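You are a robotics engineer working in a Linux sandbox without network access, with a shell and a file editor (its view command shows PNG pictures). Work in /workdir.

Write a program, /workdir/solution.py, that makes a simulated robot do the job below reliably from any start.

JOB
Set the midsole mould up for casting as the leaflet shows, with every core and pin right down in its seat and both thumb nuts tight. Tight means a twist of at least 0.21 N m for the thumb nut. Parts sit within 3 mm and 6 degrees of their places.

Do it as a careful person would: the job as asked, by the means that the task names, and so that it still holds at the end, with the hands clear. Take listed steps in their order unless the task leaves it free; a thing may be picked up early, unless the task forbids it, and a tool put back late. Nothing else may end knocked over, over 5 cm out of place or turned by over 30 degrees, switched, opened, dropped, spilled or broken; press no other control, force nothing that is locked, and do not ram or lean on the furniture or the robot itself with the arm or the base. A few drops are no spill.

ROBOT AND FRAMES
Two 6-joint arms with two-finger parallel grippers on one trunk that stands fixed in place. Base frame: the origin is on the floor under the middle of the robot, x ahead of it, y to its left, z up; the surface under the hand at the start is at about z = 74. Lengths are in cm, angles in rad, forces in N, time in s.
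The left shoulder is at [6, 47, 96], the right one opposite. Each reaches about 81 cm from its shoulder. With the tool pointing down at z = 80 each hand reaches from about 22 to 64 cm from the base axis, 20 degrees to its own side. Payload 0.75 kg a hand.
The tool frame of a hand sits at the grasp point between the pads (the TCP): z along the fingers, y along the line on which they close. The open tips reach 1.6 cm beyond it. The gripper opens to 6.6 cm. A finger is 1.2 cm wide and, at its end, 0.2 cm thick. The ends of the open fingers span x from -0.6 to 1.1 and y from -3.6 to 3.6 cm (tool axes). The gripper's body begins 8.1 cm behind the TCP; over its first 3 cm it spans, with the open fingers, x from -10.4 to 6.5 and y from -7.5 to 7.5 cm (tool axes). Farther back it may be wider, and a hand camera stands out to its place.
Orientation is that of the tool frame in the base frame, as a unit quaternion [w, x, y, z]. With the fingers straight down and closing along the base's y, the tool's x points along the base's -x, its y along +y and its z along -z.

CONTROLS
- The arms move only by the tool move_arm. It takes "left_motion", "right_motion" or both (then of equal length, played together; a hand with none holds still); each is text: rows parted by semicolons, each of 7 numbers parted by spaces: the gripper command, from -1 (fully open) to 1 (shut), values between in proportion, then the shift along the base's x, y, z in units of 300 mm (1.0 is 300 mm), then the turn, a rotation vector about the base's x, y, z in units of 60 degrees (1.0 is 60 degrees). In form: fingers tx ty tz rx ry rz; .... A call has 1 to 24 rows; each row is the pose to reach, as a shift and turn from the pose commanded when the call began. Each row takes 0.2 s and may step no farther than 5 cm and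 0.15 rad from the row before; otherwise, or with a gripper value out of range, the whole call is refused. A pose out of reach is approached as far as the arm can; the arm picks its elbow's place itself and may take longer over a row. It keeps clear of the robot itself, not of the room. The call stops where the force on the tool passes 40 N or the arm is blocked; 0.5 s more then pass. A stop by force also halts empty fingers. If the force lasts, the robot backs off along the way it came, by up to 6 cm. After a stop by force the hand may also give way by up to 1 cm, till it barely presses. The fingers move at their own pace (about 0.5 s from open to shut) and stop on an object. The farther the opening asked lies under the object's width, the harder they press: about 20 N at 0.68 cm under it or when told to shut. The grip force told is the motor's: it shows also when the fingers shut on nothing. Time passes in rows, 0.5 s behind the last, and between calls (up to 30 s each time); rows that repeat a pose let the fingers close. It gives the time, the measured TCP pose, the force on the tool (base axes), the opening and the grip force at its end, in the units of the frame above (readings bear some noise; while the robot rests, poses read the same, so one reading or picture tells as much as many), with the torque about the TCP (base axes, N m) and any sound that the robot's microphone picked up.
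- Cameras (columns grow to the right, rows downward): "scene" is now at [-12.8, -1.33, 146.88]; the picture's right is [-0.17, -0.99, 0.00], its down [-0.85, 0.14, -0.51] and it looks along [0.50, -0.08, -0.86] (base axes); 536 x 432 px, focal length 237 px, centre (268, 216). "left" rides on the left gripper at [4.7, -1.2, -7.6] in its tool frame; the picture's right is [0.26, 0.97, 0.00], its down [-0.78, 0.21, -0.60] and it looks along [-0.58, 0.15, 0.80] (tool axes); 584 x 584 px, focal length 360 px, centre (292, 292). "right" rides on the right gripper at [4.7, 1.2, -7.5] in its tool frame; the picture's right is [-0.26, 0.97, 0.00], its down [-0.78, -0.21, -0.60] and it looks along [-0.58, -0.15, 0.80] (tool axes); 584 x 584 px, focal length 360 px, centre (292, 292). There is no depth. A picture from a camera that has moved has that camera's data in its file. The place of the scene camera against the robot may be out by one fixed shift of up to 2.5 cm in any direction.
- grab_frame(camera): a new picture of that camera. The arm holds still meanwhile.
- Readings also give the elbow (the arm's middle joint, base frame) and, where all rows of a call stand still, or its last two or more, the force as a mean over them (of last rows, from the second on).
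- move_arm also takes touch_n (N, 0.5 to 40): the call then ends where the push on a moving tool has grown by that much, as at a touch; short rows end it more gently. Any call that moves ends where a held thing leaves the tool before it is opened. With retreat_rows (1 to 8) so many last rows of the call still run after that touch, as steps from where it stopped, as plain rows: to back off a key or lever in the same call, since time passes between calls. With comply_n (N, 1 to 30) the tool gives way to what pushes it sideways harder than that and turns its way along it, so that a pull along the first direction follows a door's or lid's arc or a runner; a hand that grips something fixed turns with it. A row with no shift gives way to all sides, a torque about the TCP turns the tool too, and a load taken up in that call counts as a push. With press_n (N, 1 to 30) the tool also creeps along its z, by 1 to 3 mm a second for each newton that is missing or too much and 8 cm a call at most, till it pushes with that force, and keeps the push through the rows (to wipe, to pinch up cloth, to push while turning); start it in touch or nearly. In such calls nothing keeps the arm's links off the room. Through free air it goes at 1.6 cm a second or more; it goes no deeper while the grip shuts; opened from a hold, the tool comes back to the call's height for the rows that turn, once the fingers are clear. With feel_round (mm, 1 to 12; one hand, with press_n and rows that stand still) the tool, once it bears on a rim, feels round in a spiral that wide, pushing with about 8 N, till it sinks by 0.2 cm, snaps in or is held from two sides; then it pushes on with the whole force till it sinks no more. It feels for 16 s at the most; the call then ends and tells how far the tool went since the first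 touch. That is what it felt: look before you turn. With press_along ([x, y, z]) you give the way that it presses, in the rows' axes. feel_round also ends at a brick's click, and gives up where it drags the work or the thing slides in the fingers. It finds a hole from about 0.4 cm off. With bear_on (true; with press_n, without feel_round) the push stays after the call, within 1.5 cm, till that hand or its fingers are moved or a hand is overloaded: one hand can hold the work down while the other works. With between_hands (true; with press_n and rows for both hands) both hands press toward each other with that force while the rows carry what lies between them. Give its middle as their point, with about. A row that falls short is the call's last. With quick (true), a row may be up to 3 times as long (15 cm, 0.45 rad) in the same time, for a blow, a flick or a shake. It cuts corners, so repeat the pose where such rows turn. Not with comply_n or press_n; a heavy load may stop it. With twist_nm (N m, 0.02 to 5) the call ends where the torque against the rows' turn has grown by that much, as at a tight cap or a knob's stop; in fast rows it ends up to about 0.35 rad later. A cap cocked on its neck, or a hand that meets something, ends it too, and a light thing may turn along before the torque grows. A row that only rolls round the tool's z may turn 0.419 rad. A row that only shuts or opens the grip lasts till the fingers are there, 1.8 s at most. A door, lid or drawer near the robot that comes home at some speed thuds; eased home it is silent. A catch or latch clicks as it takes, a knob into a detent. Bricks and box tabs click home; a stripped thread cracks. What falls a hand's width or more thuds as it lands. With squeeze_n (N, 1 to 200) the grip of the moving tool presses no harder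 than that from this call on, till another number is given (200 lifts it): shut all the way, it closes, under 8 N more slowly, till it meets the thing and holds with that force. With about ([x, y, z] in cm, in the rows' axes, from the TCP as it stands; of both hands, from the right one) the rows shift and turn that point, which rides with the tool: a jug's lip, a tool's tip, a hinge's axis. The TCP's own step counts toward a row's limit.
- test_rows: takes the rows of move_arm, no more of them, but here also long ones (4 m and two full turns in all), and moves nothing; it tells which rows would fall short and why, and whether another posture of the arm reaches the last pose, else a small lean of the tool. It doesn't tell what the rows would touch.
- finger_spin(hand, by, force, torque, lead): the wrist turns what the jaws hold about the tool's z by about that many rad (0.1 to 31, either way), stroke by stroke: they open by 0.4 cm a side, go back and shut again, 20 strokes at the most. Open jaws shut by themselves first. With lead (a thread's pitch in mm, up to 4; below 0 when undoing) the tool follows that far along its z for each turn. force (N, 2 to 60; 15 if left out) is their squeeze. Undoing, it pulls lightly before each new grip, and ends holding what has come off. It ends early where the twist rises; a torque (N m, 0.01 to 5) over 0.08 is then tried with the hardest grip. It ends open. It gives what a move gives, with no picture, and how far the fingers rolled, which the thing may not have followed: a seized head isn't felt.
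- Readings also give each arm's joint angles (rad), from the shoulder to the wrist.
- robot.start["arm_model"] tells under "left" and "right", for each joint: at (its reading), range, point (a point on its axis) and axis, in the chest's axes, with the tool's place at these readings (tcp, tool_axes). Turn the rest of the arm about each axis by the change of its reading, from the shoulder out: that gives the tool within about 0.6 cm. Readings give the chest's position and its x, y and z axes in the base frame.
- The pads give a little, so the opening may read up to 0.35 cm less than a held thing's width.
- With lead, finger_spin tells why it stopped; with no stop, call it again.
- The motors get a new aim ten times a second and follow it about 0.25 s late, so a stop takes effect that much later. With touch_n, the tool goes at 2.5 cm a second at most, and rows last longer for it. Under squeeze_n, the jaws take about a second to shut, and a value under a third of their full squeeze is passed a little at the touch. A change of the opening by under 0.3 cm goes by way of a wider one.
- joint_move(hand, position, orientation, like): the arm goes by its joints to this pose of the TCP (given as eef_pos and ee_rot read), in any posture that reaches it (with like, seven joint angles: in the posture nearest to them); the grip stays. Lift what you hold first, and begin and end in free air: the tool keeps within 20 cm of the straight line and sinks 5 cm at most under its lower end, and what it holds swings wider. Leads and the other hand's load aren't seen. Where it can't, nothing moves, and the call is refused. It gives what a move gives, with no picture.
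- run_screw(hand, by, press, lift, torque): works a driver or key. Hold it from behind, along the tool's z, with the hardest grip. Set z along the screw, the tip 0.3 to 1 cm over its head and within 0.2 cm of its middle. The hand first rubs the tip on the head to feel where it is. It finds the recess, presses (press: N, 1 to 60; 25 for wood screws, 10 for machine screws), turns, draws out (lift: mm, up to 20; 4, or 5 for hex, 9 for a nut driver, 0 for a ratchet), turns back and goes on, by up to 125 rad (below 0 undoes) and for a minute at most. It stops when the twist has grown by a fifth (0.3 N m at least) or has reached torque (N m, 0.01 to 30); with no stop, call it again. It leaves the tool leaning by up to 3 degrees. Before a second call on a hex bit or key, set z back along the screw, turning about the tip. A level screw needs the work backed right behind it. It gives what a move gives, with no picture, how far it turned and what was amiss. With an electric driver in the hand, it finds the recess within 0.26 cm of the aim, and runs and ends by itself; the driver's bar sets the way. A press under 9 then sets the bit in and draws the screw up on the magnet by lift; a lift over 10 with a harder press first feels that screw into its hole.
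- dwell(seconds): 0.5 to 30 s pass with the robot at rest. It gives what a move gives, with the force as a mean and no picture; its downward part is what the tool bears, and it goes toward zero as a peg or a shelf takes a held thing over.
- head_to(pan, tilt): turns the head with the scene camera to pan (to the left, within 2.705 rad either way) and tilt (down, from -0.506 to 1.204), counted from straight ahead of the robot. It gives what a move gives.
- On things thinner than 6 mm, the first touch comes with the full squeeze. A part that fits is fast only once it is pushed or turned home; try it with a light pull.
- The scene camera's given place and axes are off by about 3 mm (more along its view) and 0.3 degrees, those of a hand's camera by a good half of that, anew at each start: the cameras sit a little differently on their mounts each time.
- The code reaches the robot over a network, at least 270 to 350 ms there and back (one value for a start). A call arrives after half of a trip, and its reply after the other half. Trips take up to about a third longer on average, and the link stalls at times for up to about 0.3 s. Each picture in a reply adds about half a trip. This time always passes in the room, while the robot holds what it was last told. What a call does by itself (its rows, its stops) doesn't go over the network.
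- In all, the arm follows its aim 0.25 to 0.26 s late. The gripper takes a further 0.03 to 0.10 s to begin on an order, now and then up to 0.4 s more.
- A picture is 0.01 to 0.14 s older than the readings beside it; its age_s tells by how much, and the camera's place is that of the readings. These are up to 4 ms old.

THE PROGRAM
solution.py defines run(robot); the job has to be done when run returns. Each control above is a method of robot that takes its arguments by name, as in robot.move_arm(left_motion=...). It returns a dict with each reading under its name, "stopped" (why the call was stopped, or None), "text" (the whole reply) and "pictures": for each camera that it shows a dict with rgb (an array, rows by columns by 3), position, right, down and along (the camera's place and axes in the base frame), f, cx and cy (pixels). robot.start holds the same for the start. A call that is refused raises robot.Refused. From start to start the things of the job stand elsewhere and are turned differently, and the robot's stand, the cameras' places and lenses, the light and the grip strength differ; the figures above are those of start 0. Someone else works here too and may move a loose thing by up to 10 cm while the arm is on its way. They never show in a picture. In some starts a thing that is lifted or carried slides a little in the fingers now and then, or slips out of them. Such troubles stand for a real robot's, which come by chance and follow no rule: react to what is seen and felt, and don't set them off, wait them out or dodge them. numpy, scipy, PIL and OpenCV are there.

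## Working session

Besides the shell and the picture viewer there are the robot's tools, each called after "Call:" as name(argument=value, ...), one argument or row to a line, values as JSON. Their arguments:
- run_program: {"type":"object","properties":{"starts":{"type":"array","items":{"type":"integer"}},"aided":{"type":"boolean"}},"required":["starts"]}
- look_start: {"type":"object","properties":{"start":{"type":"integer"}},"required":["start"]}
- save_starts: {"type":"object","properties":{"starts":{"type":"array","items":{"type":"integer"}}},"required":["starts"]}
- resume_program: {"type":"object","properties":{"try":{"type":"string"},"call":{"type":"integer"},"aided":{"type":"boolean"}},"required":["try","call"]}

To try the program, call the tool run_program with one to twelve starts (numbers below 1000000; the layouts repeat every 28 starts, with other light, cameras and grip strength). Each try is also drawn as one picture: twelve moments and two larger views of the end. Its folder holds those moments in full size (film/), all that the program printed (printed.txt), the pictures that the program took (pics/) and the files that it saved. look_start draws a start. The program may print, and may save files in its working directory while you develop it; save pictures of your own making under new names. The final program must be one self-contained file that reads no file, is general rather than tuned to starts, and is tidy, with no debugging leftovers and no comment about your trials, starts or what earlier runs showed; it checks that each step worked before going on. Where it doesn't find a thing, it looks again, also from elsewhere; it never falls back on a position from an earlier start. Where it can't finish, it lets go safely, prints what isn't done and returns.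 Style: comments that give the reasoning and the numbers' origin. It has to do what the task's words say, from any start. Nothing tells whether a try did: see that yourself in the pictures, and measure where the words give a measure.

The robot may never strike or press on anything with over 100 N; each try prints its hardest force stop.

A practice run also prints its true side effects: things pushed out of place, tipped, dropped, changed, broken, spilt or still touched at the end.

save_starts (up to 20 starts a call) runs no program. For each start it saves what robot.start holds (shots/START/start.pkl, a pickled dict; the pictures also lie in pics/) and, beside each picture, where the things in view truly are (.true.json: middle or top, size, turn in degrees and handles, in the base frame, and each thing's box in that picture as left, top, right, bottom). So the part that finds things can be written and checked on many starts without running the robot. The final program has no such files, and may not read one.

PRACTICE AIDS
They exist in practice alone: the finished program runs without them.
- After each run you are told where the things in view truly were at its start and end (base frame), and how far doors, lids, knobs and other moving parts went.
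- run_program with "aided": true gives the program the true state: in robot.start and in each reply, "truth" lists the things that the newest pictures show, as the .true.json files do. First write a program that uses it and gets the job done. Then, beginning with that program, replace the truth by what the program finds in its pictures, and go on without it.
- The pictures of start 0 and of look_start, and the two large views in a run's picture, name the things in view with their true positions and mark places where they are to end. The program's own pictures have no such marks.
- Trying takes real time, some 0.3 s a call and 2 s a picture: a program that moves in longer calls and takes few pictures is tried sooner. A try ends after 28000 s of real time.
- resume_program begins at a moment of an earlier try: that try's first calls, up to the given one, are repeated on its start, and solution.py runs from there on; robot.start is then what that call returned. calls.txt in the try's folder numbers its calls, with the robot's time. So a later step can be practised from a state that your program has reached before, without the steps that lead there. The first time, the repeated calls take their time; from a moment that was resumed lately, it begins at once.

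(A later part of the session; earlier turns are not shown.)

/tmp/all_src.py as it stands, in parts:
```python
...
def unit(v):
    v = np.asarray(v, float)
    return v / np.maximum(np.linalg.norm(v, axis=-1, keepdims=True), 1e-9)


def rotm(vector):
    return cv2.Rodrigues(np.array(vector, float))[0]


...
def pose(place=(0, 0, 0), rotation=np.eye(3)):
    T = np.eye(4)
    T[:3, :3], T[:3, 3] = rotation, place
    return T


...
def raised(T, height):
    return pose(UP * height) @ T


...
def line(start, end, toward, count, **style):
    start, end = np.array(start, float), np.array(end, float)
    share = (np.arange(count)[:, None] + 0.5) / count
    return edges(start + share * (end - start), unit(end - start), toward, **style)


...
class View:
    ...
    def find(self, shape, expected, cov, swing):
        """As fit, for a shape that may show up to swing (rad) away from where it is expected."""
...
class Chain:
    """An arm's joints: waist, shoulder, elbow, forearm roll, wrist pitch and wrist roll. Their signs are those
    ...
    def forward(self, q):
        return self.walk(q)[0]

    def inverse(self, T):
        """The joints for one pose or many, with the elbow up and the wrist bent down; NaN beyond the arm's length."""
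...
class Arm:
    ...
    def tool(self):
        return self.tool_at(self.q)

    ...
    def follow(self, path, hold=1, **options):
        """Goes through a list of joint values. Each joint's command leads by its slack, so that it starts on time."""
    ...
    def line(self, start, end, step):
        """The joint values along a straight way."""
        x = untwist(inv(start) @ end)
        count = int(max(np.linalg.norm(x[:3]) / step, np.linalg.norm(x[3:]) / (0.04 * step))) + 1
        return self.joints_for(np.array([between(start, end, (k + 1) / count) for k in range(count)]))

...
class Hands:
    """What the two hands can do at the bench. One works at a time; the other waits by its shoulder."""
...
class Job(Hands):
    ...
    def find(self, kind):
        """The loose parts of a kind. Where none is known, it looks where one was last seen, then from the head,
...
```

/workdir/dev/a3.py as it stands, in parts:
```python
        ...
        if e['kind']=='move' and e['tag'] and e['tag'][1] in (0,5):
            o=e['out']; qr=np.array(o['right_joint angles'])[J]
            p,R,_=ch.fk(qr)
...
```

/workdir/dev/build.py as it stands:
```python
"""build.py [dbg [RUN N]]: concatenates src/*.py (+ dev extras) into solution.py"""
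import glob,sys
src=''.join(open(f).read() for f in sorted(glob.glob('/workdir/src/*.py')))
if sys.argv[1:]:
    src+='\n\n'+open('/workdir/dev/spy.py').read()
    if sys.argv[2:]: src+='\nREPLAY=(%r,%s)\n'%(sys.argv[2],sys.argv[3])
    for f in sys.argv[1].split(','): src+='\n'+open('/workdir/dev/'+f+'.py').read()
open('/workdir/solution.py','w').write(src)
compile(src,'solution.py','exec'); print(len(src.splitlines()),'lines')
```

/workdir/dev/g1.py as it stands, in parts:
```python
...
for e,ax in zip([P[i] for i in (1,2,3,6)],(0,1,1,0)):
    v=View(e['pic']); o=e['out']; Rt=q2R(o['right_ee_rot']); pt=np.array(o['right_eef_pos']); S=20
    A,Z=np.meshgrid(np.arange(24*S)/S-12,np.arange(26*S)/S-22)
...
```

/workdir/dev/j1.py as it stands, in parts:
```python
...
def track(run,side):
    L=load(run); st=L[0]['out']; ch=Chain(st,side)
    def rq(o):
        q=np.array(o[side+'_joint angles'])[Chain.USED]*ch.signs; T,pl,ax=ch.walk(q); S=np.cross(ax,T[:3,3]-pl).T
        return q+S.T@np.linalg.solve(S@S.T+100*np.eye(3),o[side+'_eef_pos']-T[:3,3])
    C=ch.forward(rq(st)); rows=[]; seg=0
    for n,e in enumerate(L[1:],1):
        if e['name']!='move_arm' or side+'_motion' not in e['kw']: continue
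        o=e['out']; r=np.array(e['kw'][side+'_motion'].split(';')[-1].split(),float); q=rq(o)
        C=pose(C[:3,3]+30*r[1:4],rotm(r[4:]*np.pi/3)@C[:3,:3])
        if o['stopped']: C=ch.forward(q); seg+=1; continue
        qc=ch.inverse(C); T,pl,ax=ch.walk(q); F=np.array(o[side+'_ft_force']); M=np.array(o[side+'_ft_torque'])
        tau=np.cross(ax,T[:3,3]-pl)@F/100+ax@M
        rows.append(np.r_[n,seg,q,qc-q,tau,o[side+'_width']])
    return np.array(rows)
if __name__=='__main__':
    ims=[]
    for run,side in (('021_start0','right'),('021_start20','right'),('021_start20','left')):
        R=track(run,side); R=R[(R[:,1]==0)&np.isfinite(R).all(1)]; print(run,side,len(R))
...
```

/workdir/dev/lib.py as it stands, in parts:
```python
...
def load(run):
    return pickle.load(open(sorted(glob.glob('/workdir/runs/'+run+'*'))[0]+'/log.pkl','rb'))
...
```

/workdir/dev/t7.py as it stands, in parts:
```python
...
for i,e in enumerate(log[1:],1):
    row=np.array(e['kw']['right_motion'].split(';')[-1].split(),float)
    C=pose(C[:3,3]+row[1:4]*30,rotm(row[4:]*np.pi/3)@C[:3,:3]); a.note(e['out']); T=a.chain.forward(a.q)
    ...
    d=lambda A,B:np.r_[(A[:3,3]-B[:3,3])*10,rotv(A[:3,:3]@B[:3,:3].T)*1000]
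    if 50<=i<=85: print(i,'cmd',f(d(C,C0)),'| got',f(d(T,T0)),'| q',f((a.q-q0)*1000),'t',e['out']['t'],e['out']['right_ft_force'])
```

View /workdir/view/a.png

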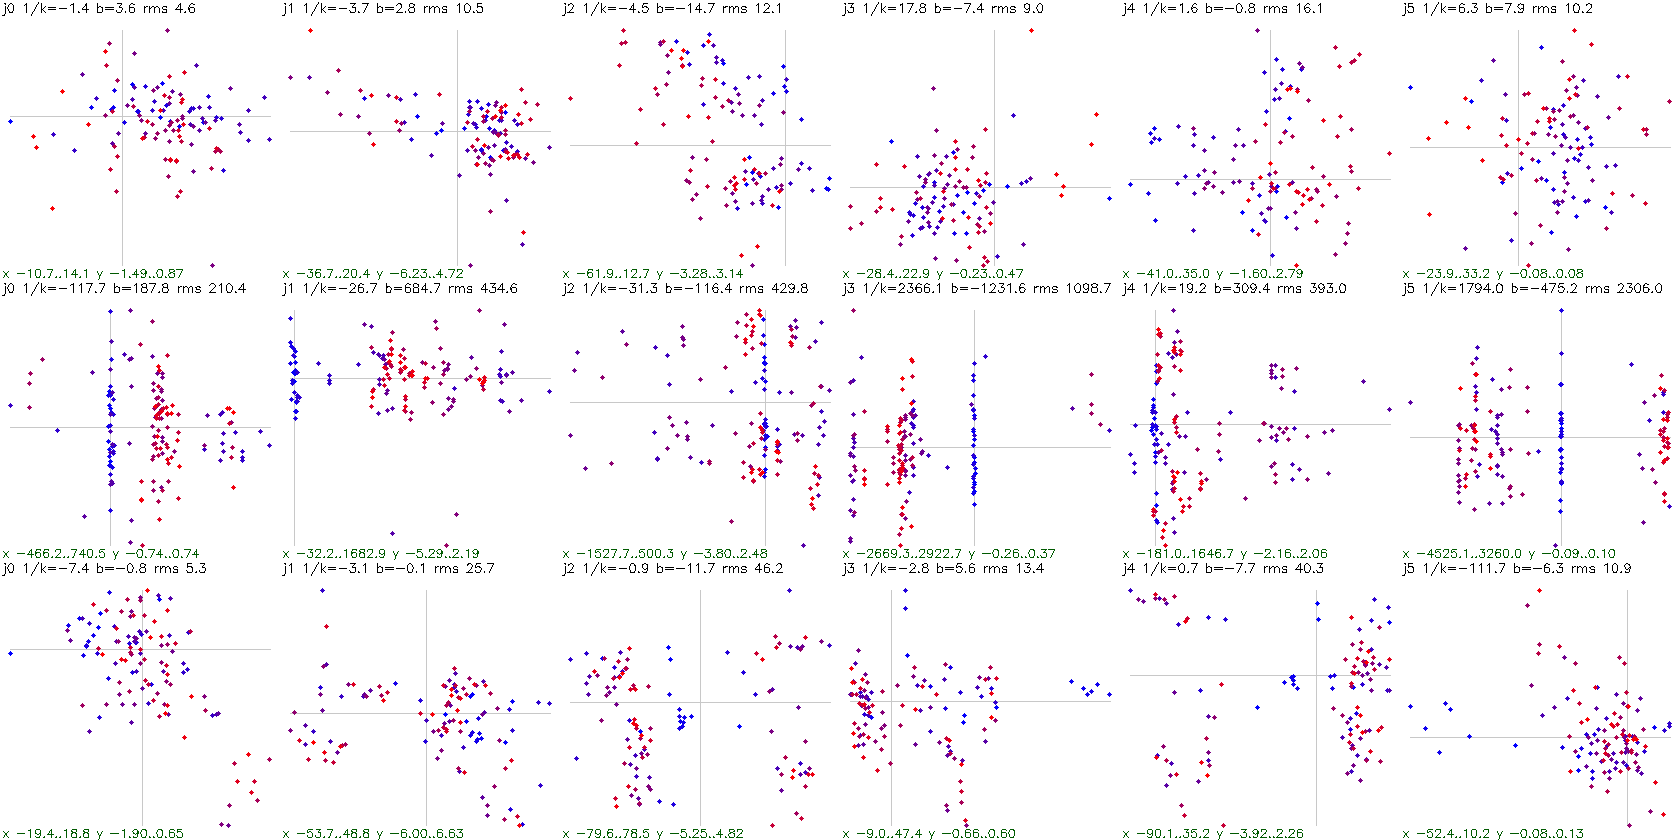

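```bash
cd /workdir; cat > dev/j2.py <<'E'
exec(open('/workdir/dev/j1.py').read().split("if __name__")[0])
L=load('021_start20')
for side in ('right','left'):
    R=track('021_start20',side); d=R[:,8:14]; prev=np.zeros(6)
    for r in R:
        if not np.isfinite(r).all() or np.abs(r[8:14]-prev).max()>0.06:
            n=int(r[0]); print(side,n,(r[8:14]*1000).round(), r[2:8].round(2), L[n]['out']['text'][:150].replace('\n',' '))
            if n>130 and side=='right': break
        if np.isfinite(r).all(): prev=r[8:14]
L=load('021_start0')
for n in range(160,171):
    e=L[n]; print(n,e['name'],e['out'].get('t'),e['out'].get('stopped'))
    if e['name']=='move_arm':
        rows=np.array([r.split() for r in e['kw']['right_motion'].split(';')],float); print('  ',len(rows),(rows[-1,1:4]*30).round(1),(rows[-1,4:]*60).round(1), e['out']['right_eef_pos'], e['out']['right_ft_force'], e['out']['right_joint angles'])
print(L[166]['out']['text'])
rows=np.array([r.split() for r in L[166]['kw']['right_motion'].split(';')],float); print(np.c_[rows[:,1:4]*30,rows[:,4:]*60].round(1))
E
python3 dev/j2.py 2>&1 | cut -c1-330 | head -90
```

```text
right 43 [-245.   33.  106.  252. -141. -682.] [-0.07 -0.05  2.72  0.68  0.65 -1.87] t: 107.0 left_eef_pos: [26.43, 43.95, 99.47] left_ee_rot: [0.004, 0.002, 1.0, -0.008] left_ft_force: [0.3, 0.0, 0.2] left_ft_torque: [0.01, 0.0, 0.0] 
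right 45 [  614.   228.    90. -1297.  -151.  3074.] [ 0.13 -0.12  2.73  0.32  0.68 -0.94] t: 110.0 left_eef_pos: [26.43, 43.95, 99.47] left_ee_rot: [0.004, 0.002, 1.0, -0.008] left_ft_force: [0.1, -0.6, 0.3] left_ft_torque: [0.01, -0.01, -0
right 49 [ 581.  158.  107. -990. -181. 2661.] [ 0.15 -0.25  2.68  0.26  0.86 -0.84] t: 115.8 left_eef_pos: [26.43, 43.95, 99.47] left_ee_rot: [0.004, 0.002, 1.0, -0.008] left_ft_force: [-0.8, -1.5, -0.1] left_mean force: [0.19, -0.36,
right 50 [ 437.  417.  -79. -567.   87. 2097.] [ 0.34 -0.3   2.67  0.06  0.94 -0.08] t: 119.0 left_eef_pos: [26.43, 43.95, 99.48] left_ee_rot: [0.004, 0.002, 1.0, -0.008] left_ft_force: [-0.1, 0.4, 0.3] left_mean force: [0.29, 0.16, -0
right 52 [-466. 1055.  434. 2923.  524. 3260.] [ 0.32 -0.28  2.67  0.1   0.93 -0.16] t: 121.1 left_eef_pos: [26.43, 43.95, 99.48] left_ee_rot: [0.004, 0.002, 1.0, -0.008] left_ft_force: [0.2, -0.4, -0.4] left_ft_torque: [0.01, -0.02, -
right 54 [  697.  1356.  -265. -1388.   220. -2453.] [ 0.32 -0.28  2.67  0.1   0.93 -0.16] t: 122.9 left_eef_pos: [26.43, 43.95, 99.48] left_ee_rot: [0.004, 0.002, 1.0, -0.008] left_ft_force: [0.0, -0.4, 0.4] left_ft_torque: [0.01, 0.0, 0.0]
right 56 [  741.  1683.  -501. -1340.   455. -2066.] [ 0.32 -0.35  2.75  0.09  0.8  -0.15] t: 125.0 left_eef_pos: [26.43, 43.95, 99.48] left_ee_rot: [0.004, 0.002, 1.0, -0.008] left_ft_force: [0.3, -0.5, -0.5] left_ft_torque: [0.05, 0.0, 0.0
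right 58 [  519.  1393.  -767. -1298.   842. -2535.] [0.22 0.04 2.63 0.08 0.54 0.02] t: 128.8 left_eef_pos: [26.43, 43.95, 99.48] left_ee_rot: [0.004, 0.002, 1.0, -0.008] left_ft_force: [0.0, 0.2, -0.8] left_mean force: [0.03, -0.03, 0
right 60 [  519.  1372.  -868. -1307.   975. -2518.] [0.24 0.15 2.65 0.1  0.41 0.  ] t: 132.0 left_eef_pos: [26.43, 43.95, 99.48] left_ee_rot: [0.004, 0.003, 1.0, -0.008] left_ft_force: [-0.6, -0.1, 0.0] left_mean force: [0.63, 0.12, 0
right 64 [  511.  1364.  -755. -1302.   848. -2554.] [0.22 0.06 2.62 0.08 0.54 0.02] t: 138.8 left_eef_pos: [26.43, 43.95, 99.48] left_ee_rot: [0.004, 0.003, 1.0, -0.008] left_ft_force: [-0.2, -0.5, 0.6] left_mean force: [-0.06, -0.23,
right 66 [   64.   584.   434. -2412.    88. -2076.] [ 0.72  0.66  1.32 -0.01  1.25 -0.69] t: 145.1 left_eef_pos: [26.43, 43.96, 99.48] left_ee_rot: [0.004, 0.003, 1.0, -0.008] left_ft_force: [-0.4, 0.6, 0.1] left_ft_torque: [-0.04, 0.04, -0
right 67 [   -2.   553.   450. -2576.    43. -1956.] [ 0.81  0.84  1.13 -0.02  1.25 -0.81] t: 147.9 left_eef_pos: [26.43, 43.95, 99.48] left_ee_rot: [0.004, 0.003, 1.0, -0.008] left_ft_force: [-0.4, -0.2, 0.2] left_mean force: [-0.09, -0.14,
right 76 [   -0.   644.   290. -2603.   205. -1901.] [ 0.8   0.82  1.19 -0.01  1.13 -0.82] t: 160.8 left_eef_pos: [26.43, 43.95, 99.48] left_ee_rot: [0.004, 0.003, 1.0, -0.008] left_ft_force: [-0.1, -1.7, -0.5] left_mean force: [-0.07, -0.31
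right 78 [    3.   506.   500. -2590.    68. -1917.] [ 0.81  0.8   1.13 -0.01  1.25 -0.82] t: 165.4 left_eef_pos: [26.43, 43.96, 99.48] left_ee_rot: [0.004, 0.003, 1.0, -0.008] left_ft_force: [-0.3, 0.3, 0.7] left_mean force: [-0.03, -0.11, 
right 80 [ -83. 1493. -416. 2112. 1647. -158.] [ 0.33  0.18  2.44  0.87  0.55 -2.14] t: 170.9 left_eef_pos: [26.43, 43.96, 99.48] left_ee_rot: [0.004, 0.003, 1.0, -0.008] left_ft_force: [-0.4, -0.1, -0.1] left_mean force: [0.03, -0.14,
right 82 [ -119.  1436. -1472.   -62.  1463. -4525.] [ 0.99  0.21  2.39 -0.7   0.55  1.87] t: 177.4 left_eef_pos: [26.43, 43.96, 99.48] left_ee_rot: [0.004, 0.003, 1.0, -0.008] left_ft_force: [0.1, -0.1, 0.0] left_mean force: [-0.57, -0.22, 
right 84 [  451.  1399.  -585. -1479.  1008. -2153.] [ 0.71  0.    2.55  0.07  0.45 -0.08] t: 181.8 left_eef_pos: [26.43, 43.96, 99.48] left_ee_rot: [0.004, 0.003, 1.0, -0.008] left_ft_force: [0.2, 0.2, 0.6] left_mean force: [-0.16, 0.17, 0.
right 86 [-254.   nan   nan   nan   nan   nan] [ 0.76  0.29  2.23 -0.19  0.68  2.05] t: 187.9 left_eef_pos: [26.43, 43.96, 99.48] left_ee_rot: [0.004, 0.003, 1.0, -0.008] left_ft_force: [-0.8, -0.3, 0.4] left_mean force: [-0.06, -0.11,
right 88 [-262.   nan   nan   nan   nan   nan] [ 0.76  0.36  2.23 -0.21  0.61  2.08] t: 191.4 left_eef_pos: [26.43, 43.96, 99.48] left_ee_rot: [0.004, 0.003, 1.0, -0.008] left_ft_force: [0.2, -0.1, 0.3] left_mean force: [-0.34, 0.0, -0
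right 89 [-260.   nan   nan   nan   nan   nan] [ 0.76  0.36  2.23 -0.21  0.62  2.08] t: 192.8 left_eef_pos: [26.43, 43.96, 99.48] left_ee_rot: [0.004, 0.003, 1.0, -0.008] left_ft_force: [0.6, -0.1, -0.7] left_mean force: [-0.03, -0.62,
right 90 [-260.   nan   nan   nan   nan   nan] [ 0.76  0.36  2.23 -0.21  0.62  2.08] t: 194.5 left_eef_pos: [26.43, 43.96, 99.48] left_ee_rot: [0.004, 0.003, 1.0, -0.008] left_ft_force: [1.1, 0.9, -0.2] left_mean force: [0.17, 0.08, -0
right 91 [-254.   nan   nan   nan   nan   nan] [ 0.77  0.3   2.2  -0.19  0.71  2.05] t: 196.7 left_eef_pos: [26.43, 43.96, 99.48] left_ee_rot: [0.004, 0.003, 1.0, -0.008] left_ft_force: [-0.6, -1.0, -0.4] left_mean force: [0.17, -0.07,
right 93 [  197.  1166. -1116. -1261.   840.  2349.] [0.8  0.56 1.54 0.03 1.   0.45] t: 203.4 left_eef_pos: [26.43, 43.96, 99.48] left_ee_rot: [0.004, 0.003, 1.0, -0.008] left_ft_force: [-0.3, -0.4, 0.2] left_ft_torque: [0.01, 0.03, 0.
right 94 [   98.   611.   227. -2659.   170. -1759.] [ 0.83  0.89  1.02  0.19  1.07 -0.87] t: 208.6 left_eef_pos: [26.43, 43.96, 99.48] left_ee_rot: [0.004, 0.003, 1.0, -0.008] left_ft_force: [0.7, 0.2, 0.8] left_mean force: [-0.06, -0.06, 0
right 101 [   92.   462.   437. -2650.    18. -1799.] [ 0.83  0.92  0.9   0.18  1.2  -0.84] t: 220.2 left_eef_pos: [26.43, 43.96, 99.48] left_ee_rot: [0.004, 0.003, 1.0, -0.008] left_ft_force: [0.3, 0.0, 0.6] left_mean force: [-0.06, 0.17, -0
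right 103 [34. nan nan nan nan nan] [ 0.4   0.38  1.85 -0.39  0.8   1.13] t: 227.8 left_eef_pos: [26.43, 43.95, 99.48] left_ee_rot: [0.004, 0.003, 1.0, -0.008] left_ft_force: [0.5, -0.3, -0.1] left_ft_torque: [0.02, -0.01, -
right 104 [-16.  nan  nan  nan  nan  nan] [ 0.33  0.33  2.   -0.47  0.71  1.44] t: 230.2 left_eef_pos: [26.43, 43.96, 99.48] left_ee_rot: [0.004, 0.003, 1.0, -0.008] left_ft_force: [-0.1, -0.3, 0.6] left_mean force: [-0.14, -0.32,
right 106 [-15.  nan  nan  nan  nan  nan] [ 0.33  0.43  2.03 -0.55  0.6   1.53] t: 234.1 left_eef_pos: [26.43, 43.96, 99.48] left_ee_rot: [0.004, 0.003, 1.0, -0.008] left_ft_force: [-0.1, 0.3, 0.1] left_mean force: [0.04, 0.06, 0.
right 107 [-16.  nan  nan  nan  nan  nan] [ 0.33  0.43  2.03 -0.56  0.6   1.53] t: 235.7 left_eef_pos: [26.43, 43.96, 99.48] left_ee_rot: [0.004, 0.003, 1.0, -0.008] left_ft_force: [0.2, 0.0, -0.2] left_mean force: [-0.14, -0.08, 
right 108 [-15.  nan  nan  nan  nan  nan] [ 0.33  0.36  1.98 -0.47  0.73  1.43] t: 238.4 left_eef_pos: [26.43, 43.96, 99.48] left_ee_rot: [0.004, 0.003, 1.0, -0.008] left_ft_force: [0.7, 0.3, 1.0] left_mean force: [0.01, 0.23, -0.
right 110 [174.  nan  nan  nan  nan  nan] [0.86 0.87 1.   0.01 0.89 0.01] t: 244.9 left_eef_pos: [26.43, 43.96, 99.48] left_ee_rot: [0.004, 0.003, 1.0, -0.008] left_ft_force: [0.3, 0.0, 0.4] left_ft_torque: [0.02, -0.02, 0.0
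right 111 [174.  nan  nan  nan  nan  nan] [0.86 0.88 1.   0.01 0.88 0.01] t: 246.5 left_eef_pos: [26.43, 43.96, 99.48] left_ee_rot: [0.004, 0.003, 1.0, -0.008] left_ft_force: [-0.6, -0.3, -0.7] left_mean force: [-0.08, 0.05,
right 113 [168.  nan  nan  nan  nan  nan] [0.86 0.9  0.97 0.01 0.89 0.01] t: 248.7 left_eef_pos: [26.43, 43.96, 99.48] left_ee_rot: [0.004, 0.003, 1.0, -0.008] left_ft_force: [0.3, -0.4, 0.1] left_mean force: [-0.01, 0.24, 0
right 114 [172.  nan  nan  nan  nan  nan] [0.86 0.9  0.96 0.01 0.89 0.01] t: 250.2 left_eef_pos: [26.43, 43.96, 99.48] left_ee_rot: [0.004, 0.003, 1.0, -0.008] left_ft_force: [-0.4, 0.5, 0.0] left_mean force: [0.0, 0.02, 0.3
right 115 [171.  nan  nan  nan  nan  nan] [0.86 0.9  0.96 0.01 0.9  0.01] t: 251.7 left_eef_pos: [26.43, 43.96, 99.48] left_ee_rot: [0.004, 0.003, 1.0, -0.008] left_ft_force: [-0.3, 0.2, -0.1] left_mean force: [-0.15, -0.37,
right 116 [166.  nan  nan  nan  nan  nan] [0.86 0.9  0.96 0.01 0.9  0.01] t: 253.1 left_eef_pos: [26.43, 43.96, 99.48] left_ee_rot: [0.004, 0.003, 1.0, -0.008] left_ft_force: [0.1, 0.4, -0.4] left_mean force: [-0.26, -0.19, 
right 117 [167.  nan  nan  nan  nan  nan] [0.86 0.92 0.94 0.01 0.9  0.01] t: 255.4 left_eef_pos: [26.43, 43.96, 99.48] left_ee_rot: [0.004, 0.003, 1.0, -0.008] left_ft_force: [-0.3, 0.1, 0.1] left_mean force: [-0.1, 0.13, -0
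right 118 [167.  nan  nan  nan  nan  nan] [0.86 0.92 0.96 0.01 0.88 0.01] t: 257.4 left_eef_pos: [26.43, 43.96, 99.48] left_ee_rot: [0.004, 0.003, 1.0, -0.008] left_ft_force: [-0.5, -0.4, -0.7] left_mean force: [-0.11, -0.2,
right 119 [168.  nan  nan  nan  nan  nan] [0.85 0.93 0.97 0.02 0.86 0.  ] t: 259.5 left_eef_pos: [26.43, 43.96, 99.48] left_ee_rot: [0.004, 0.003, 1.0, -0.008] left_ft_force: [0.0, 0.1, 0.4] left_mean force: [0.25, -0.16, -0
right 120 [169.  nan  nan  nan  nan  nan] [0.85 0.93 0.97 0.02 0.85 0.  ] t: 261.3 left_eef_pos: [26.43, 43.96, 99.48] left_ee_rot: [0.004, 0.003, 1.0, -0.008] left_ft_force: [0.5, 0.3, 0.4] left_mean force: [-0.1, 0.02, 0.0
right 121 [171.  nan  nan  nan  nan  nan] [ 0.85  0.93  0.99  0.02  0.83 -0.  ] t: 263.6 left_eef_pos: [26.43, 43.95, 99.48] left_ee_rot: [0.004, 0.003, 1.0, -0.008] left_ft_force: [0.6, -0.6, 0.0] left_mean force: [0.12, -0.11, -
right 122 [172.  nan  nan  nan  nan  nan] [ 0.85  0.93  0.99  0.02  0.83 -0.01] t: 265.0 left_eef_pos: [26.43, 43.96, 99.48] left_ee_rot: [0.004, 0.003, 1.0, -0.008] left_ft_force: [-1.2, -0.3, -0.5] left_mean force: [-0.14, 0.23,
right 123 [174.  nan  nan  nan  nan  nan] [ 0.85  0.91  0.89  0.02  0.98 -0.  ] t: 267.8 left_eef_pos: [26.43, 43.96, 99.48] left_ee_rot: [0.004, 0.003, 1.0, -0.008] left_ft_force: [0.5, -0.1, -0.7] left_mean force: [-0.09, 0.32, 
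right 125 [  207.  1365. -1410. -1112.  1216.  2508.] [ 0.12  0.28  2.01 -0.12  0.65  0.57] t: 274.3 left_eef_pos: [26.43, 43.95, 99.48] left_ee_rot: [0.004, 0.003, 1.0, -0.008] left_ft_force: [-1.0, 0.3, 0.2] left_mean force: [0.5, 0.23, 0.1
right 127 [  218.  1419. -1528. -1138.  1241.  2472.] [ 0.11  0.32  2.02 -0.09  0.62  0.54] t: 276.7 left_eef_pos: [26.43, 43.96, 99.48] left_ee_rot: [0.004, 0.003, 1.0, -0.008] left_ft_force: [-0.6, -0.2, 0.1] left_mean force: [0.14, -0.19, 
right 129 [220.  nan  nan  nan  nan  nan] [ 0.1   0.39  2.03 -0.09  0.54  0.54] t: 280.2 left_eef_pos: [26.43, 43.96, 99.48] left_ee_rot: [0.004, 0.003, 1.0, -0.008] left_ft_force: [-0.4, -0.4, -0.2] left_mean force: [-0.17, 0.1, 
right 130 [220.  nan  nan  nan  nan  nan] [ 0.1   0.39  2.03 -0.09  0.54  0.54] t: 281.8 left_eef_pos: [26.43, 43.96, 99.48] left_ee_rot: [0.004, 0.003, 1.0, -0.008] left_ft_force: [-0.2, -0.6, 0.7] left_mean force: [-0.02, 0.12, 
right 133 [191.  nan  nan  nan  nan  nan] [0.82 0.72 1.18 0.01 1.07 0.18] t: 291.0 left_eef_pos: [26.43, 43.96, 99.48] left_ee_rot: [0.004, 0.003, 1.0, -0.008] left_ft_force: [0.7, 0.3, 0.3] left_ft_torque: [0.01, 0.03, 0.01
left 224 [ -2.  -0.  26.  22. -52.  -9.] [-0.78  0.81  1.17 -0.24  1.01  0.96] t: 473.4 left_eef_pos: [43.56, 4.44, 81.2] left_ee_rot: [0.087, 0.721, 0.68, -0.097] left_ft_force: [-6.3, 7.2, 4.9] left_ft_torque: [-0.12, -0.12, 0.
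left 227 [ -1.  33. -53.  -6.  26.  -0.] [-0.86  0.94  0.78  0.09  1.48 -1.45] t: 483.3 left_eef_pos: [43.9, 5.18, 84.63] left_ee_rot: [0.029, -0.283, 0.958, 0.041] left_ft_force: [-5.1, 5.8, 1.0] left_ft_torque: [-0.1, -0.03, 0.
left 233 [ -8. -41.  54.  22. -67.  -5.] [-0.87  1.    0.77  0.04  1.41  1.13] t: 498.5 left_eef_pos: [43.52, 4.16, 81.05] left_ee_rot: [-0.026, 0.843, 0.537, 0.019] left_ft_force: [-5.6, 7.2, -9.9] left_ft_torque: [-0.27, -0.25,
left 236 [ 10.  15. -34.  13.  16. -14.] [-0.87  0.99  0.84  0.06  1.35 -0.87] t: 507.9 left_eef_pos: [43.49, 4.53, 80.01] left_ee_rot: [0.01, 0.004, 0.999, 0.032] left_ft_force: [2.9, -5.1, 1.7] left_ft_torque: [-0.04, 0.1, -0.0
left 242 [ -9. -38.  46.  19. -52.  -4.] [-0.87  0.98  0.81  0.05  1.39  1.13] t: 524.3 left_eef_pos: [43.56, 4.27, 81.27] left_ee_rot: [-0.02, 0.842, 0.539, 0.021] left_ft_force: [7.5, -7.7, -0.3] left_ft_torque: [-0.12, 0.01, 0
left 245 [ 11.  13. -31.  12.  12. -20.] [-0.87  0.99  0.84  0.06  1.35 -0.87] t: 533.5 left_eef_pos: [43.45, 4.48, 80.02] left_ee_rot: [0.011, 0.003, 0.999, 0.032] left_ft_force: [4.8, -7.3, 3.3] left_ft_torque: [0.01, 0.15, -0.
left 251 [ -8. -39.  43.  20. -52.  -9.] [-0.87  0.99  0.8   0.05  1.4   1.13] t: 548.1 left_eef_pos: [43.54, 4.22, 81.2] left_ee_rot: [-0.022, 0.844, 0.536, 0.02] left_ft_force: [0.7, -3.1, -6.1] left_ft_torque: [-0.26, -0.38, -
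left 254 [ 11.  22. -38.  12.  17. -18.] [-0.87  0.99  0.84  0.06  1.35 -0.88] t: 557.4 left_eef_pos: [43.48, 4.43, 79.99] left_ee_rot: [0.012, 0.003, 0.999, 0.031] left_ft_force: [5.3, -7.8, 5.4] left_ft_torque: [-0.12, 0.16, -0
left 258 [-11. -35.  49.  21. -57. -10.] [-0.86  0.98  0.82  0.05  1.37  1.14] t: 570.8 left_eef_pos: [43.59, 4.33, 81.02] left_ee_rot: [-0.017, 0.845, 0.534, 0.02] left_ft_force: [9.6, -10.7, 0.1] left_ft_torque: [0.09, 0.04, 0.
left 261 [ 13.  24. -37.  12.  21. -15.] [-0.87  0.99  0.83  0.06  1.35 -0.87] t: 579.9 left_eef_pos: [43.47, 4.26, 79.98] left_ee_rot: [0.014, 0.007, 0.999, 0.031] left_ft_force: [3.0, -8.3, 7.3] left_ft_torque: [-0.09, 0.09, -0
left 268 [-11. -42.  43.  19. -52.  -8.] [-0.86  0.99  0.81  0.04  1.38  1.14] t: 595.0 left_eef_pos: [43.62, 4.47, 80.8] left_ee_rot: [-0.022, 0.843, 0.537, 0.019] left_ft_force: [5.9, -6.1, -4.6] left_ft_torque: [-0.19, -0.23, 
left 271 [ 12.  24. -31.  16.  15. -23.] [-0.87  0.99  0.84  0.06  1.34 -0.87] t: 604.1 left_eef_pos: [43.44, 4.29, 79.99] left_ee_rot: [0.013, 0.007, 0.999, 0.03] left_ft_force: [1.8, -7.0, 7.0] left_ft_torque: [-0.07, 0.16, -0.
left 277 [ -5. -40.  42.  23. -49. -13.] [-0.86  0.99  0.8   0.04  1.39  1.15] t: 619.5 left_eef_pos: [43.53, 4.17, 80.85] left_ee_rot: [-0.021, 0.846, 0.532, 0.015] left_ft_force: [1.0, -2.7, -6.0] left_ft_torque: [-0.3, -0.43, 
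left 280 [ 13.  27. -33.  12.  16. -24.] [-0.87  0.99  0.84  0.06  1.34 -0.87] t: 628.6 left_eef_pos: [43.57, 4.24, 79.99] left_ee_rot: [0.017, 0.009, 0.999, 0.029] left_ft_force: [-1.3, -2.7, 6.5] left_ft_torque: [-0.13, 0.08, -
left 286 [ -9. -32.  49.  20. -52.  -9.] [-0.87  0.97  0.85  0.05  1.34  1.13] t: 645.4 left_eef_pos: [43.57, 4.29, 80.6] left_ee_rot: [-0.012, 0.844, 0.535, 0.022] left_ft_force: [6.6, -9.2, -0.3] left_ft_torque: [-0.06, -0.07, 
left 289 [ 17.  31. -38.  15.  23. -21.] [-0.88  0.99  0.84  0.06  1.34 -0.87] t: 654.6 left_eef_pos: [43.31, 3.95, 79.97] left_ee_rot: [0.015, 0.009, 0.999, 0.027] left_ft_force: [2.8, -7.4, 8.0] left_ft_torque: [-0.1, 0.15, -0.
left 295 [ -5. -33.  52.  21. -53. -14.] [-0.87  0.97  0.84  0.04  1.35  1.14] t: 671.4 left_eef_pos: [43.48, 4.14, 80.92] left_ee_rot: [-0.011, 0.846, 0.532, 0.019] left_ft_force: [5.3, -4.9, 0.7] left_ft_torque: [-0.18, -0.14, 
left 298 [ 14.  31. -39.  15.  18. -21.] [-0.87  0.98  0.85  0.06  1.34 -0.87] t: 680.4 left_eef_pos: [43.44, 4.24, 79.99] left_ee_rot: [0.017, 0.007, 0.999, 0.029] left_ft_force: [-3.2, 0.6, 5.5] left_ft_torque: [-0.27, -0.08, -
left 305 [ -6. -36.  43.  20. -45. -12.] [-0.87  0.98  0.84  0.05  1.35  1.14] t: 696.8 left_eef_pos: [43.52, 4.3, 80.52] left_ee_rot: [-0.015, 0.845, 0.534, 0.022] left_ft_force: [13.7, -15.5, -0.6] left_ft_torque: [0.16, 0.15, 
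left 308 [ 16.  36. -52.  15.  31. -16.] [-0.87  0.99  0.83  0.06  1.34 -0.88] t: 705.9 left_eef_pos: [43.4, 4.05, 79.98] left_ee_rot: [0.015, 0.005, 0.999, 0.028] left_ft_force: [2.7, -6.7, 7.8] left_ft_torque: [-0.13, 0.13, -0.
left 313 [ -7. -39.  46.  23. -46. -11.] [-0.86  0.99  0.82  0.04  1.36  1.14] t: 718.4 left_eef_pos: [43.51, 4.24, 80.6] left_ee_rot: [-0.017, 0.844, 0.536, 0.017] left_ft_force: [-0.1, 1.5, -8.6] left_ft_torque: [-0.32, -0.28, 
left 316 [ 16.  34. -41.  16.  20. -13.] [-0.87  0.98  0.85  0.06  1.33 -0.88] t: 727.6 left_eef_pos: [43.27, 4.22, 80.0] left_ee_rot: [0.015, 0.003, 0.999, 0.028] left_ft_force: [-4.1, 0.7, 5.0] left_ft_torque: [-0.27, 0.01, -0.
left 323 [ -2. -34.  56.  22. -56. -14.] [-0.87  0.97  0.85  0.05  1.33  1.14] t: 743.0 left_eef_pos: [43.4, 3.99, 80.59] left_ee_rot: [-0.008, 0.848, 0.53, 0.022] left_ft_force: [5.8, -7.0, -0.1] left_ft_torque: [-0.32, -0.32, 0
left 326 [ 16.  37. -52.  15.  30. -21.] [-0.87  0.99  0.85  0.06  1.33 -0.87] t: 752.1 left_eef_pos: [43.39, 4.14, 79.98] left_ee_rot: [0.016, 0.01, 0.999, 0.028] left_ft_force: [3.5, -6.7, 8.5] left_ft_torque: [-0.11, 0.15, -0.
left 331 [ -6. -44.  55.  22. -53. -10.] [-0.87  0.99  0.82  0.05  1.36  1.14] t: 766.8 left_eef_pos: [43.53, 4.22, 80.44] left_ee_rot: [-0.018, 0.844, 0.535, 0.021] left_ft_force: [8.0, -9.2, -0.9] left_ft_torque: [-0.22, 0.0, -
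left 334 [   8.  -56.  113.  -16. -100.   26.] [-0.86  1.02  0.72  0.09  1.46 -1.01] t: 776.1 left_eef_pos: [44.39, 4.72, 81.62] left_ee_rot: [0.017, -0.068, 0.996, 0.05] left_ft_force: [-3.5, 3.3, -0.3] left_ft_torque: [-0.14, -0.14, 
left 344 [ 14.  -2.  35. -40. -42.  71.] [-0.58  0.89  1.11  0.01  0.92  0.09] t: 795.6 left_eef_pos: [55.45, 15.03, 78.5] left_ee_rot: [0.112, 0.324, 0.939, -0.024] left_ft_force: [1.1, 0.0, 1.5] left_mean force: [0.79, -0.87, 1
160 move_arm 342.6 None
   9 [-0.1 -0.  -3.1] [ 0. -0.  0.] [33.88, 3.32, 76.92] [0.3, 0.5, 1.2] [1.164, 0.942, 0.0, 1.073, -0.339, 1.026, 1.374]
161 move_arm 344.0 None
   3 [0.4 0.3 0.5] [0. 0. 0.] [33.98, 3.42, 77.08] [-4.0, -8.6, 1.7] [1.164, 0.948, 0.0, 1.056, -0.339, 1.042, 1.367]
162 move_arm 345.4 None
   3 [ 0.1  0.1 -0. ] [0. 0. 0.] [34.05, 3.51, 77.13] [-4.2, -8.4, 0.7] [1.164, 0.949, 0.0, 1.051, -0.339, 1.045, 1.365]
163 move_arm 347.0 None
   3 [0. 0. 0.] [0. 0. 0.] [34.05, 3.51, 77.13] [-3.5, -9.9, 1.1] [1.162, 0.951, 0.0, 1.047, -0.332, 1.047, 1.361]
164 move_arm 349.2 None
   7 [0.2 0.5 3.8] [-0.  0.  0.] [34.0, 3.53, 78.7] [-1.5, -2.0, -7.9] [1.161, 0.953, 0.0, 0.981, -0.311, 1.147, 1.323]
165 grab_frame None None
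166 move_arm 352.3 stopped in row 8 (right hand): the force on the tool passed its limit at 40 N (the readings are from after the stop); the commanded pose is now the measured one
   13 [ 4.3 -8.2  6.9] [ 1.4 -1.8  2.1] [34.35, 1.07, 77.5] [-4.1, -9.7, -3.3] [1.138, 0.944, 0.0, 1.04, -0.307, 1.161, 1.292]
167 move_arm 354.8 None
   8 [0.4 0.5 4.5] [ 0. -0. -0.] [34.28, 1.46, 79.96] [-0.5, -1.7, -8.3] [1.141, 0.946, 0.0, 0.948, -0.293, 1.281, 1.251]
```

```bash
cd /workdir; cat > dev/j2.py <<'E'
exec(open('/workdir/dev/j1.py').read().split("if __name__")[0])
def show(L,n,side='right'):
    ch=Chain(L[0]['out'],side)
    p=max(k for k in range(n) if side+'_eef_pos' in L[k]['out']); q0=np.array(L[p]['out'][side+'_joint angles'])[Chain.USED]*ch.signs
    C=ch.forward(q0); rows=np.array([r.split() for r in L[n]['kw'][side+'_motion'].split(';')],float)
    print(n,'q0',q0, 'crook',ch.crook, ch.lengths)
    for r in rows: print('  ',(r[1:4]*30).round(1),ch.inverse(pose(C[:3,3]+30*r[1:4],rotm(r[4:]*np.pi/3)@C[:3,:3])))
    print('  end',np.array(L[n]['out'][side+'_joint angles'])[Chain.USED]*ch.signs, L[n]['out']['t']-L[p]['out']['t'], L[n]['out']['stopped'])
    t=L[n]['out']['text']; print(t[t.find('head pan'):][:500])
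L=load('021_start0'); show(L,166); show(L,168)
L=load('021_start20'); show(L,43)
print(Chain(L[0]['out'],'right').low,Chain(L[0]['out'],'right').high)
E
python3 dev/j2.py 2>&1 | cut -c1-230 | head -90
```

```text
166 q0 [ 1.161  0.953  0.981 -0.311  1.147  1.323] crook 0.19589372432492153 [30.587 30.001 19.982]
   [ 0.  -0.   1.1] [ 1.161  0.935  0.979 -0.309  1.165  1.318]
   [-0.  -0.   2.1] [ 1.161  0.918  0.976 -0.307  1.184  1.312]
   [-0.  -0.1  3.1] [ 1.161  0.903  0.972 -0.305  1.203  1.306]
   [-0.  -0.1  3.1] [ 1.161  0.903  0.972 -0.305  1.203  1.306]
   [ 0.5 -0.9  3. ] [ 1.147  0.882  1.016 -0.309  1.178  1.297]
   [ 1.2 -1.7  3.5] [ 1.131  0.849  1.062 -0.313  1.155  1.283]
   [ 2.2 -3.2  4.4] [ 1.103  0.794  1.138 -0.319  1.118  1.259]
   [ 3.  -4.8  5.3] [ 1.076  0.738  1.214 -0.323  1.081  1.236]
   [ 3.7 -6.4  6.1] [ 1.049  0.682  1.29  -0.326  1.045  1.212]
   [ 4.1 -7.5  6.6] [ 1.032  0.648  1.335 -0.328  1.024  1.197]
   [ 4.3 -8.2  6.9] [ 1.021  0.625  1.365 -0.329  1.011  1.188]
   [ 4.3 -8.2  6.9] [ 1.021  0.625  1.365 -0.329  1.011  1.188]
   [ 4.3 -8.2  6.9] [ 1.021  0.625  1.365 -0.329  1.011  1.188]
  end [ 1.138  0.944  1.04  -0.307  1.161  1.292] 3.1000000000000227 stopped in row 8 (right hand): the force on the tool passed its limit at 40 N (the readings are from after the stop); the commanded pose is now the measured one
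head pan, tilt: [-0.148, 0.799]
stops so far: 1, the hardest at 40 N
stopped in row 8 (right hand): the force on the tool passed its limit at 40 N (the readings are from after the stop); the commanded pose is now the measured one
168 q0 [ 1.141  0.946  0.948 -0.293  1.281  1.251] crook 0.19589372432492153 [30.587 30.001 19.982]
   [-0. -0.  1.] [ 1.141  0.929  0.945 -0.292  1.3    1.246]
   [-0.  -0.1  2.1] [ 1.141  0.913  0.94  -0.29   1.32   1.24 ]
   [-0.  -0.1  2.1] [ 1.141  0.913  0.94  -0.29   1.32   1.24 ]
   [ 0.2 -0.8  1.7] [ 1.135  0.891  0.998 -0.306  1.281  1.257]
   [ 0.4 -1.5  1.7] [ 1.127  0.856  1.067 -0.313  1.235  1.263]
   [ 0.6 -2.9  1.7] [ 1.114  0.798  1.181 -0.327  1.159  1.273]
   [ 0.7 -4.5  1.7] [ 1.1    0.739  1.296 -0.341  1.083  1.284]
   [ 0.6 -6.1  1.6] [ 1.087  0.68   1.411 -0.355  1.007  1.295]
   [ 0.3 -7.9  1.6] [ 1.073  0.621  1.525 -0.37   0.932  1.307]
   [-0.1 -9.8  1.5] [ 1.06   0.561  1.64  -0.384  0.857  1.318]
   [ -0.7 -11.7   1.5] [ 1.046  0.501  1.755 -0.4    0.783  1.33 ]
   [ -1.1 -12.9   1.5] [ 1.038  0.464  1.823 -0.409  0.739  1.337]
   [ -1.5 -13.8   1.4] [ 1.033  0.439  1.869 -0.415  0.71   1.342]
   [ -1.5 -13.8   1.4] [ 1.033  0.439  1.869 -0.415  0.71   1.342]
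   [ -1.7 -14.1  -1.5] [ 1.033  0.508  1.871 -0.431  0.674  1.364]
   [ -1.8 -14.1  -3. ] [ 1.033  0.544  1.873 -0.449  0.639  1.387]
   [ -1.8 -14.1  -3. ] [ 1.033  0.544  1.873 -0.449  0.639  1.387]
   [ -1.8 -14.1  -3. ] [ 1.033  0.544  1.873 -0.449  0.639  1.387]
  end [ 1.129  0.932  1.063 -0.304  1.227  1.271] 2.5 stopped in row 7 (right hand): the force on the tool passed its limit at 40 N (the readings are from after the stop); the commanded pose is now the measured one
head pan, tilt: [-0.148, 0.799]
stops so far: 2, the hardest at 40 N
stopped in row 7 (right hand): the force on the tool passed its limit at 40 N (the readings are from after the stop); the commanded pose is now the measured one
43 q0 [ 0.635 -0.061  2.429  0.07   0.953 -0.066] crook 0.19610537965947022 [30.589 29.996 19.981]
   [-0.  -0.3  0.2] [ 0.594 -0.092  2.454  0.11   0.934 -0.168]
   [-0.  -0.9 -0.1] [ 0.54  -0.095  2.474  0.154  0.917 -0.301]
   [ 0.1 -1.7 -0.6] [ 0.452 -0.098  2.507  0.227  0.886 -0.523]
   [ 0.2 -2.6 -1. ] [ 0.363 -0.099  2.541  0.299  0.853 -0.744]
   [ 0.4 -3.4 -1.5] [ 0.274 -0.099  2.576  0.37   0.817 -0.964]
   [ 0.5 -4.4 -2.2] [ 0.185 -0.086  2.611  0.442  0.779 -1.185]
   [ 0.4 -5.4 -3.1] [ 0.096 -0.06   2.647  0.515  0.739 -1.407]
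   [ 0.6 -6.4 -3.6] [ 0.007 -0.055  2.682  0.588  0.698 -1.63 ]
   [ 0.7 -7.6 -4.1] [-0.081 -0.049  2.718  0.662  0.657 -1.855]
   [ 0.7 -8.8 -4.6] [-0.17  -0.042  2.753  0.739  0.614 -2.082]
   [  0.6 -10.1  -5.2] [-0.259 -0.034  2.789  0.817  0.572 -2.31 ]
   [  0.4 -10.9  -5.5] [-0.312 -0.029  2.81   0.865  0.547 -2.449]
   [  0.3 -11.4  -5.7] [-0.348 -0.026  2.824  0.898  0.53  -2.542]
   [  0.3 -11.4  -5.7] [-0.348 -0.026  2.824  0.898  0.53  -2.542]
   [  0.3 -11.4  -5.7] [-0.348 -0.026  2.824  0.898  0.53  -2.542]
  end [-0.073 -0.051  2.723  0.684  0.648 -1.874] 4.200000000000003 None
head pan, tilt: [-0.148, 0.801]
[-3.054 -1.815  0.035 -3.054 -1.833 -3.054] [3.054 1.222 3.107 3.054 2.199 3.054]
```

```bash
cd /workdir; cat > dev/y1.py <<'E'
_go=Hands.go
def _exp(self,T):
    r=_S['robot']
    if r.n<165: return _go(self,T)
    arm=self.arm
    def tryit(name,path):
        try: arm.follow(path,2); ok='ok'
        except Setback as e: ok=str(e)[:22]
        print(name,ok,'q',arm.q.round(2),'z %.1f'%arm.tool[2,3],'F',arm.force,'w',arm.width)
    tryit('up',arm.line(arm.tool,raised(arm.tool,12),1.0))
    A=arm.tool; d=unit((A[:3,3]-arm.chain.shoulder)*(1,1,0))
    for out in (0,2.5):
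      for step in (0.7,1.2,1.7,2.3):
        B=pose(d*out)@A
        tryit('out %.1f %.1f'%(out,step),arm.line(arm.tool,B,0.7))
        tryit('  in %.1f'%step,arm.line(arm.tool,pose(-10*d)@B,step))
    for step in (1.2,1.7,2.3):
        tryit('out %.1f'%step,arm.line(arm.tool,B,step))
        tryit('  in',arm.line(arm.tool,pose(-10*d)@B,0.7))
    raise RuntimeError('end')
Hands.go=_exp
E
python3 dev/build.py dbg,y1 021_start0 165
```

```text
2158 lines
```

Call:
resume_program(
  try="021_start0",
  call=165,
  aided=true,
)

```text
start 0: the program ran to its end; ended at 423 s after 23 calls; force stops 11, the hardest at 40 N; side effects: md cover is still touched; picture: runs/022_start0/film.png
truly, at the start (base frame, cm): core pin middle [46.8, -28.4, 76.0], turned -90.0 degrees; core pin middle [46.8, -32.2, 76.0], turned -90.0 degrees; core pin middle [51.2, -32.2, 76.0], turned -90.0 degrees; core pin middle [46.8, -36.0, 76.0], turned -90.0 degrees; core pin middle [51.2, -36.0, 76.0], turned -90.0 degrees; sprue bush middle [40.3, -30.7, 75.1], turned -110.0 degrees; guide pin middle [51.2, -39.8, 77.0], turned -90.0 degrees; guide pin middle [46.8, -43.6, 77.0], turned -90.0 degrees; guide pin middle [51.2, -43.6, 77.0], turned -90.0 degrees; heel core middle [32.1, -17.2, 75.1], turned -75.0 degrees; ball core middle [29.8, -25.6, 75.1], turned 146.0 degrees; arch core middle [33.1, -33.8, 74.6], turned -19.0 degrees; cover plate middle [34.4, 0.7, 75.6], turned -92.0 degrees; thumb nut middle [42.1, 20.4, 74.7], turned 68.0 degrees; thumb nut middle [54.2, 16.9, 74.7], turned 123.0 degrees
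truly, at the end (base frame, cm): guide pin middle [44.6, 0.8, 78.2], turned -76.0 degrees; guide pin middle [52.4, 0.8, 78.2], turned -124.0 degrees; heel core middle [48.5, -1.9, 77.5], turned -91.0 degrees; ball core middle [48.5, -10.0, 77.5], turned 89.0 degrees; arch core middle [48.3, -5.6, 77.0], turned -89.0 degrees; cover plate middle [35.4, 0.4, 76.4], turned -91.0 degrees; thumb nut middle [42.1, 20.4, 74.7], turned 68.0 degrees; thumb nut middle [54.2, 16.9, 74.7], turned 123.0 degrees; leaflet middle [72.7, -9.8, 87.3], turned -84.0 degrees; right outsole middle [52.5, 66.5, 75.5], turned -93.0 degrees
 0.96  0.86 -0.29  1.35  1.26] z 81.7 F [-3.8 -8.2 -4.6] w 1.36
  in 1.7 stopped in row 3 (righ q [ 1.16  0.93  1.07 -0.3   1.24  1.32] z 77.5 F [-4.6 -9.3 -1.3] w 1.64
out 0.0 2.3 ok q [ 1.16  0.96  0.85 -0.28  1.36  1.26] z 81.8 F [ -4.7 -11.6  -6.2] w 1.36
  in 2.3 stopped in row 3 (righ q [ 1.16  0.93  1.08 -0.3   1.24  1.31] z 77.3 F [-3.9 -8.1 -2.4] w 1.6
out 2.5 0.7 ok q [ 1.16  1.14  0.5  -0.28  1.52  1.21] z 81.5 F [ -5.7 -13.2  -4.9] w 1.36
  in 0.7 stopped in row 3 (righ q [ 1.16  1.13  0.68 -0.29  1.42  1.26] z 77.5 F [ -4.4 -11.6   0.3] w 1.56
out 2.5 1.2 ok q [ 1.16  1.14  0.5  -0.29  1.53  1.21] z 82.0 F [-2.1 -3.1 -7.9] w 1.36
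  in 1.2 stopped in row 3 (righ q [ 1.16  1.11  0.7  -0.29  1.43  1.26] z 77.5 F [ -4.6 -11.5  -2.2] w 1.6
out 2.5 1.7 ok q [ 1.16  1.12  0.54 -0.29  1.51  1.22] z 81.9 F [-2.1 -6.3 -4.8] w 1.36
  in 1.7 stopped in row 3 (righ q [ 1.16  1.1   0.75 -0.29  1.39  1.26] z 77.0 F [ -4.9 -12.   -1.2] w 1.6
out 2.5 2.3 ok q [ 1.15  1.15  0.5  -0.28  1.53  1.2 ] z 81.4 F [ 3.1  6.4 -5. ] w 1.36
  in 2.3 stopped in row 3 (righ q [ 1.16  1.11  0.73 -0.29  1.4   1.26] z 76.8 F [ -5.7 -11.   -0.6] w 1.6
out 1.2 ok q [ 1.16  1.13  0.52 -0.29  1.52  1.21] z 81.6 F [ -6.8 -12.2  -4. ] w 1.36
  in stopped in row 3 (righ q [ 1.16  1.13  0.67 -0.29  1.44  1.25] z 77.6 F [ -5.2 -11.5  -1.7] w 1.52
out 1.7 ok q [ 1.16  1.13  0.5  -0.28  1.52  1.21] z 82.4 F [ 5.1 11.6 -6.5] w 1.36
  in stopped in row 3 (righ q [ 1.16  1.12  0.7  -0.29  1.42  1.26] z 77.4 F [ -4.5 -10.5  -2.9] w 1.56
out 2.3 ok q [ 1.16  1.14  0.44 -0.29  1.56  1.2 ] z 83.4 F [ -6.2 -13.8  -5.2] w 1.36
  in stopped in row 3 (righ q [ 1.16  1.14  0.64 -0.29  1.45  1.24] z 77.7 F [ -6.  -12.2  -0.8] w 1.52
calls 188 cpu 27 setbacks 12
Traceback (most recent call last):
  File "solution.py", line 2063, in run
    try: job(spy)
         ~~~^^^^^
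  File "solution.py", line 2133, in _job
    try: _run(robot)
         ~~~~^^^^^^^
  File "solution.py", line 2010, in run
    job.work()
    ~~~~~~~~^^
  File "solution.py", line 1993, in work
    self.fill(seat)
    ~~~~~~~~~^^^^^^
  File "solution.py", line 1896, in fill
    self.bring(seat)
    ~~~~~~~~~~^^^^^^
  File "solution.py", line 1883, in bring
    self.go(raised(pose(-10 * unit(arm.tool[:3, 0] * (-1, -1, 0))) @ goal, 5.0) @ inv(arm.held))
    ~~~~~~~^^^^^^^^^^^^^^^^^^^^^^^^^^^^^^^^^^^^^^^^^^^^^^^^^^^^^^^^^^^^^^^^^^^^^^^^^^^^^^^^^^^^^
  File "solution.py", line 2157, in _exp
    raise RuntimeError('end')
RuntimeError: end
```

```bash
cd /workdir; head -12 runs/022_start0/printed.txt | cut -c1-200; tail -5 runs/022_start0/calls.txt | cut -c1-200
```

```text
up stopped in row 11 (rig q [ 1.16  0.94  0.88 -0.29  1.34  1.26] z 82.0 F [ 0.8  3.6 -4.6] w 1.36
out 0.0 0.7 ok q [ 1.16  0.94  0.88 -0.29  1.34  1.26] z 81.9 F [ 0.2 -0.8 -3.3] w 1.36
  in 0.7 stopped in row 5 (righ q [ 1.16  0.94  1.05 -0.3   1.26  1.31] z 77.4 F [-1.5 -3.6 -3.9] w 1.6
out 0.0 1.2 ok q [ 1.16  0.94  0.87 -0.29  1.35  1.26] z 82.2 F [ -5.3 -11.5  -4.9] w 1.36
  in 1.2 stopped in row 4 (righ q [ 1.16  0.93  1.06 -0.3   1.25  1.31] z 77.8 F [-3.6 -8.9 -1.5] w 1.56
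out 0.0 1.7 ok q [ 1.16  0.96  0.86 -0.29  1.35  1.26] z 81.7 F [-3.8 -8.2 -4.6] w 1.36
  in 1.7 stopped in row 3 (righ q [ 1.16  0.93  1.07 -0.3   1.24  1.32] z 77.5 F [-4.6 -9.3 -1.3] w 1.64
out 0.0 2.3 ok q [ 1.16  0.96  0.85 -0.28  1.36  1.26] z 81.8 F [ -4.7 -11.6  -6.2] w 1.36
  in 2.3 stopped in row 3 (righ q [ 1.16  0.93  1.08 -0.3   1.24  1.31] z 77.3 F [-3.9 -8.1 -2.4] w 1.6
out 2.5 0.7 ok q [ 1.16  1.14  0.5  -0.28  1.52  1.21] z 81.5 F [ -5.7 -13.2  -4.9] w 1.36
  in 0.7 stopped in row 3 (righ q [ 1.16  1.13  0.68 -0.29  1.42  1.26] z 77.5 F [ -4.4 -11.6   0.3] w 1.56
out 2.5 1.2 ok q [ 1.16  1.14  0.5  -0.29  1.53  1.21] z 82.0 F [-2.1 -3.1 -7.9] w 1.36
184 416.1 s move_arm
185 417.9 s move_arm
186 419.3 s move_arm
187 421.1 s move_arm
188 422.5 s move_arm
```

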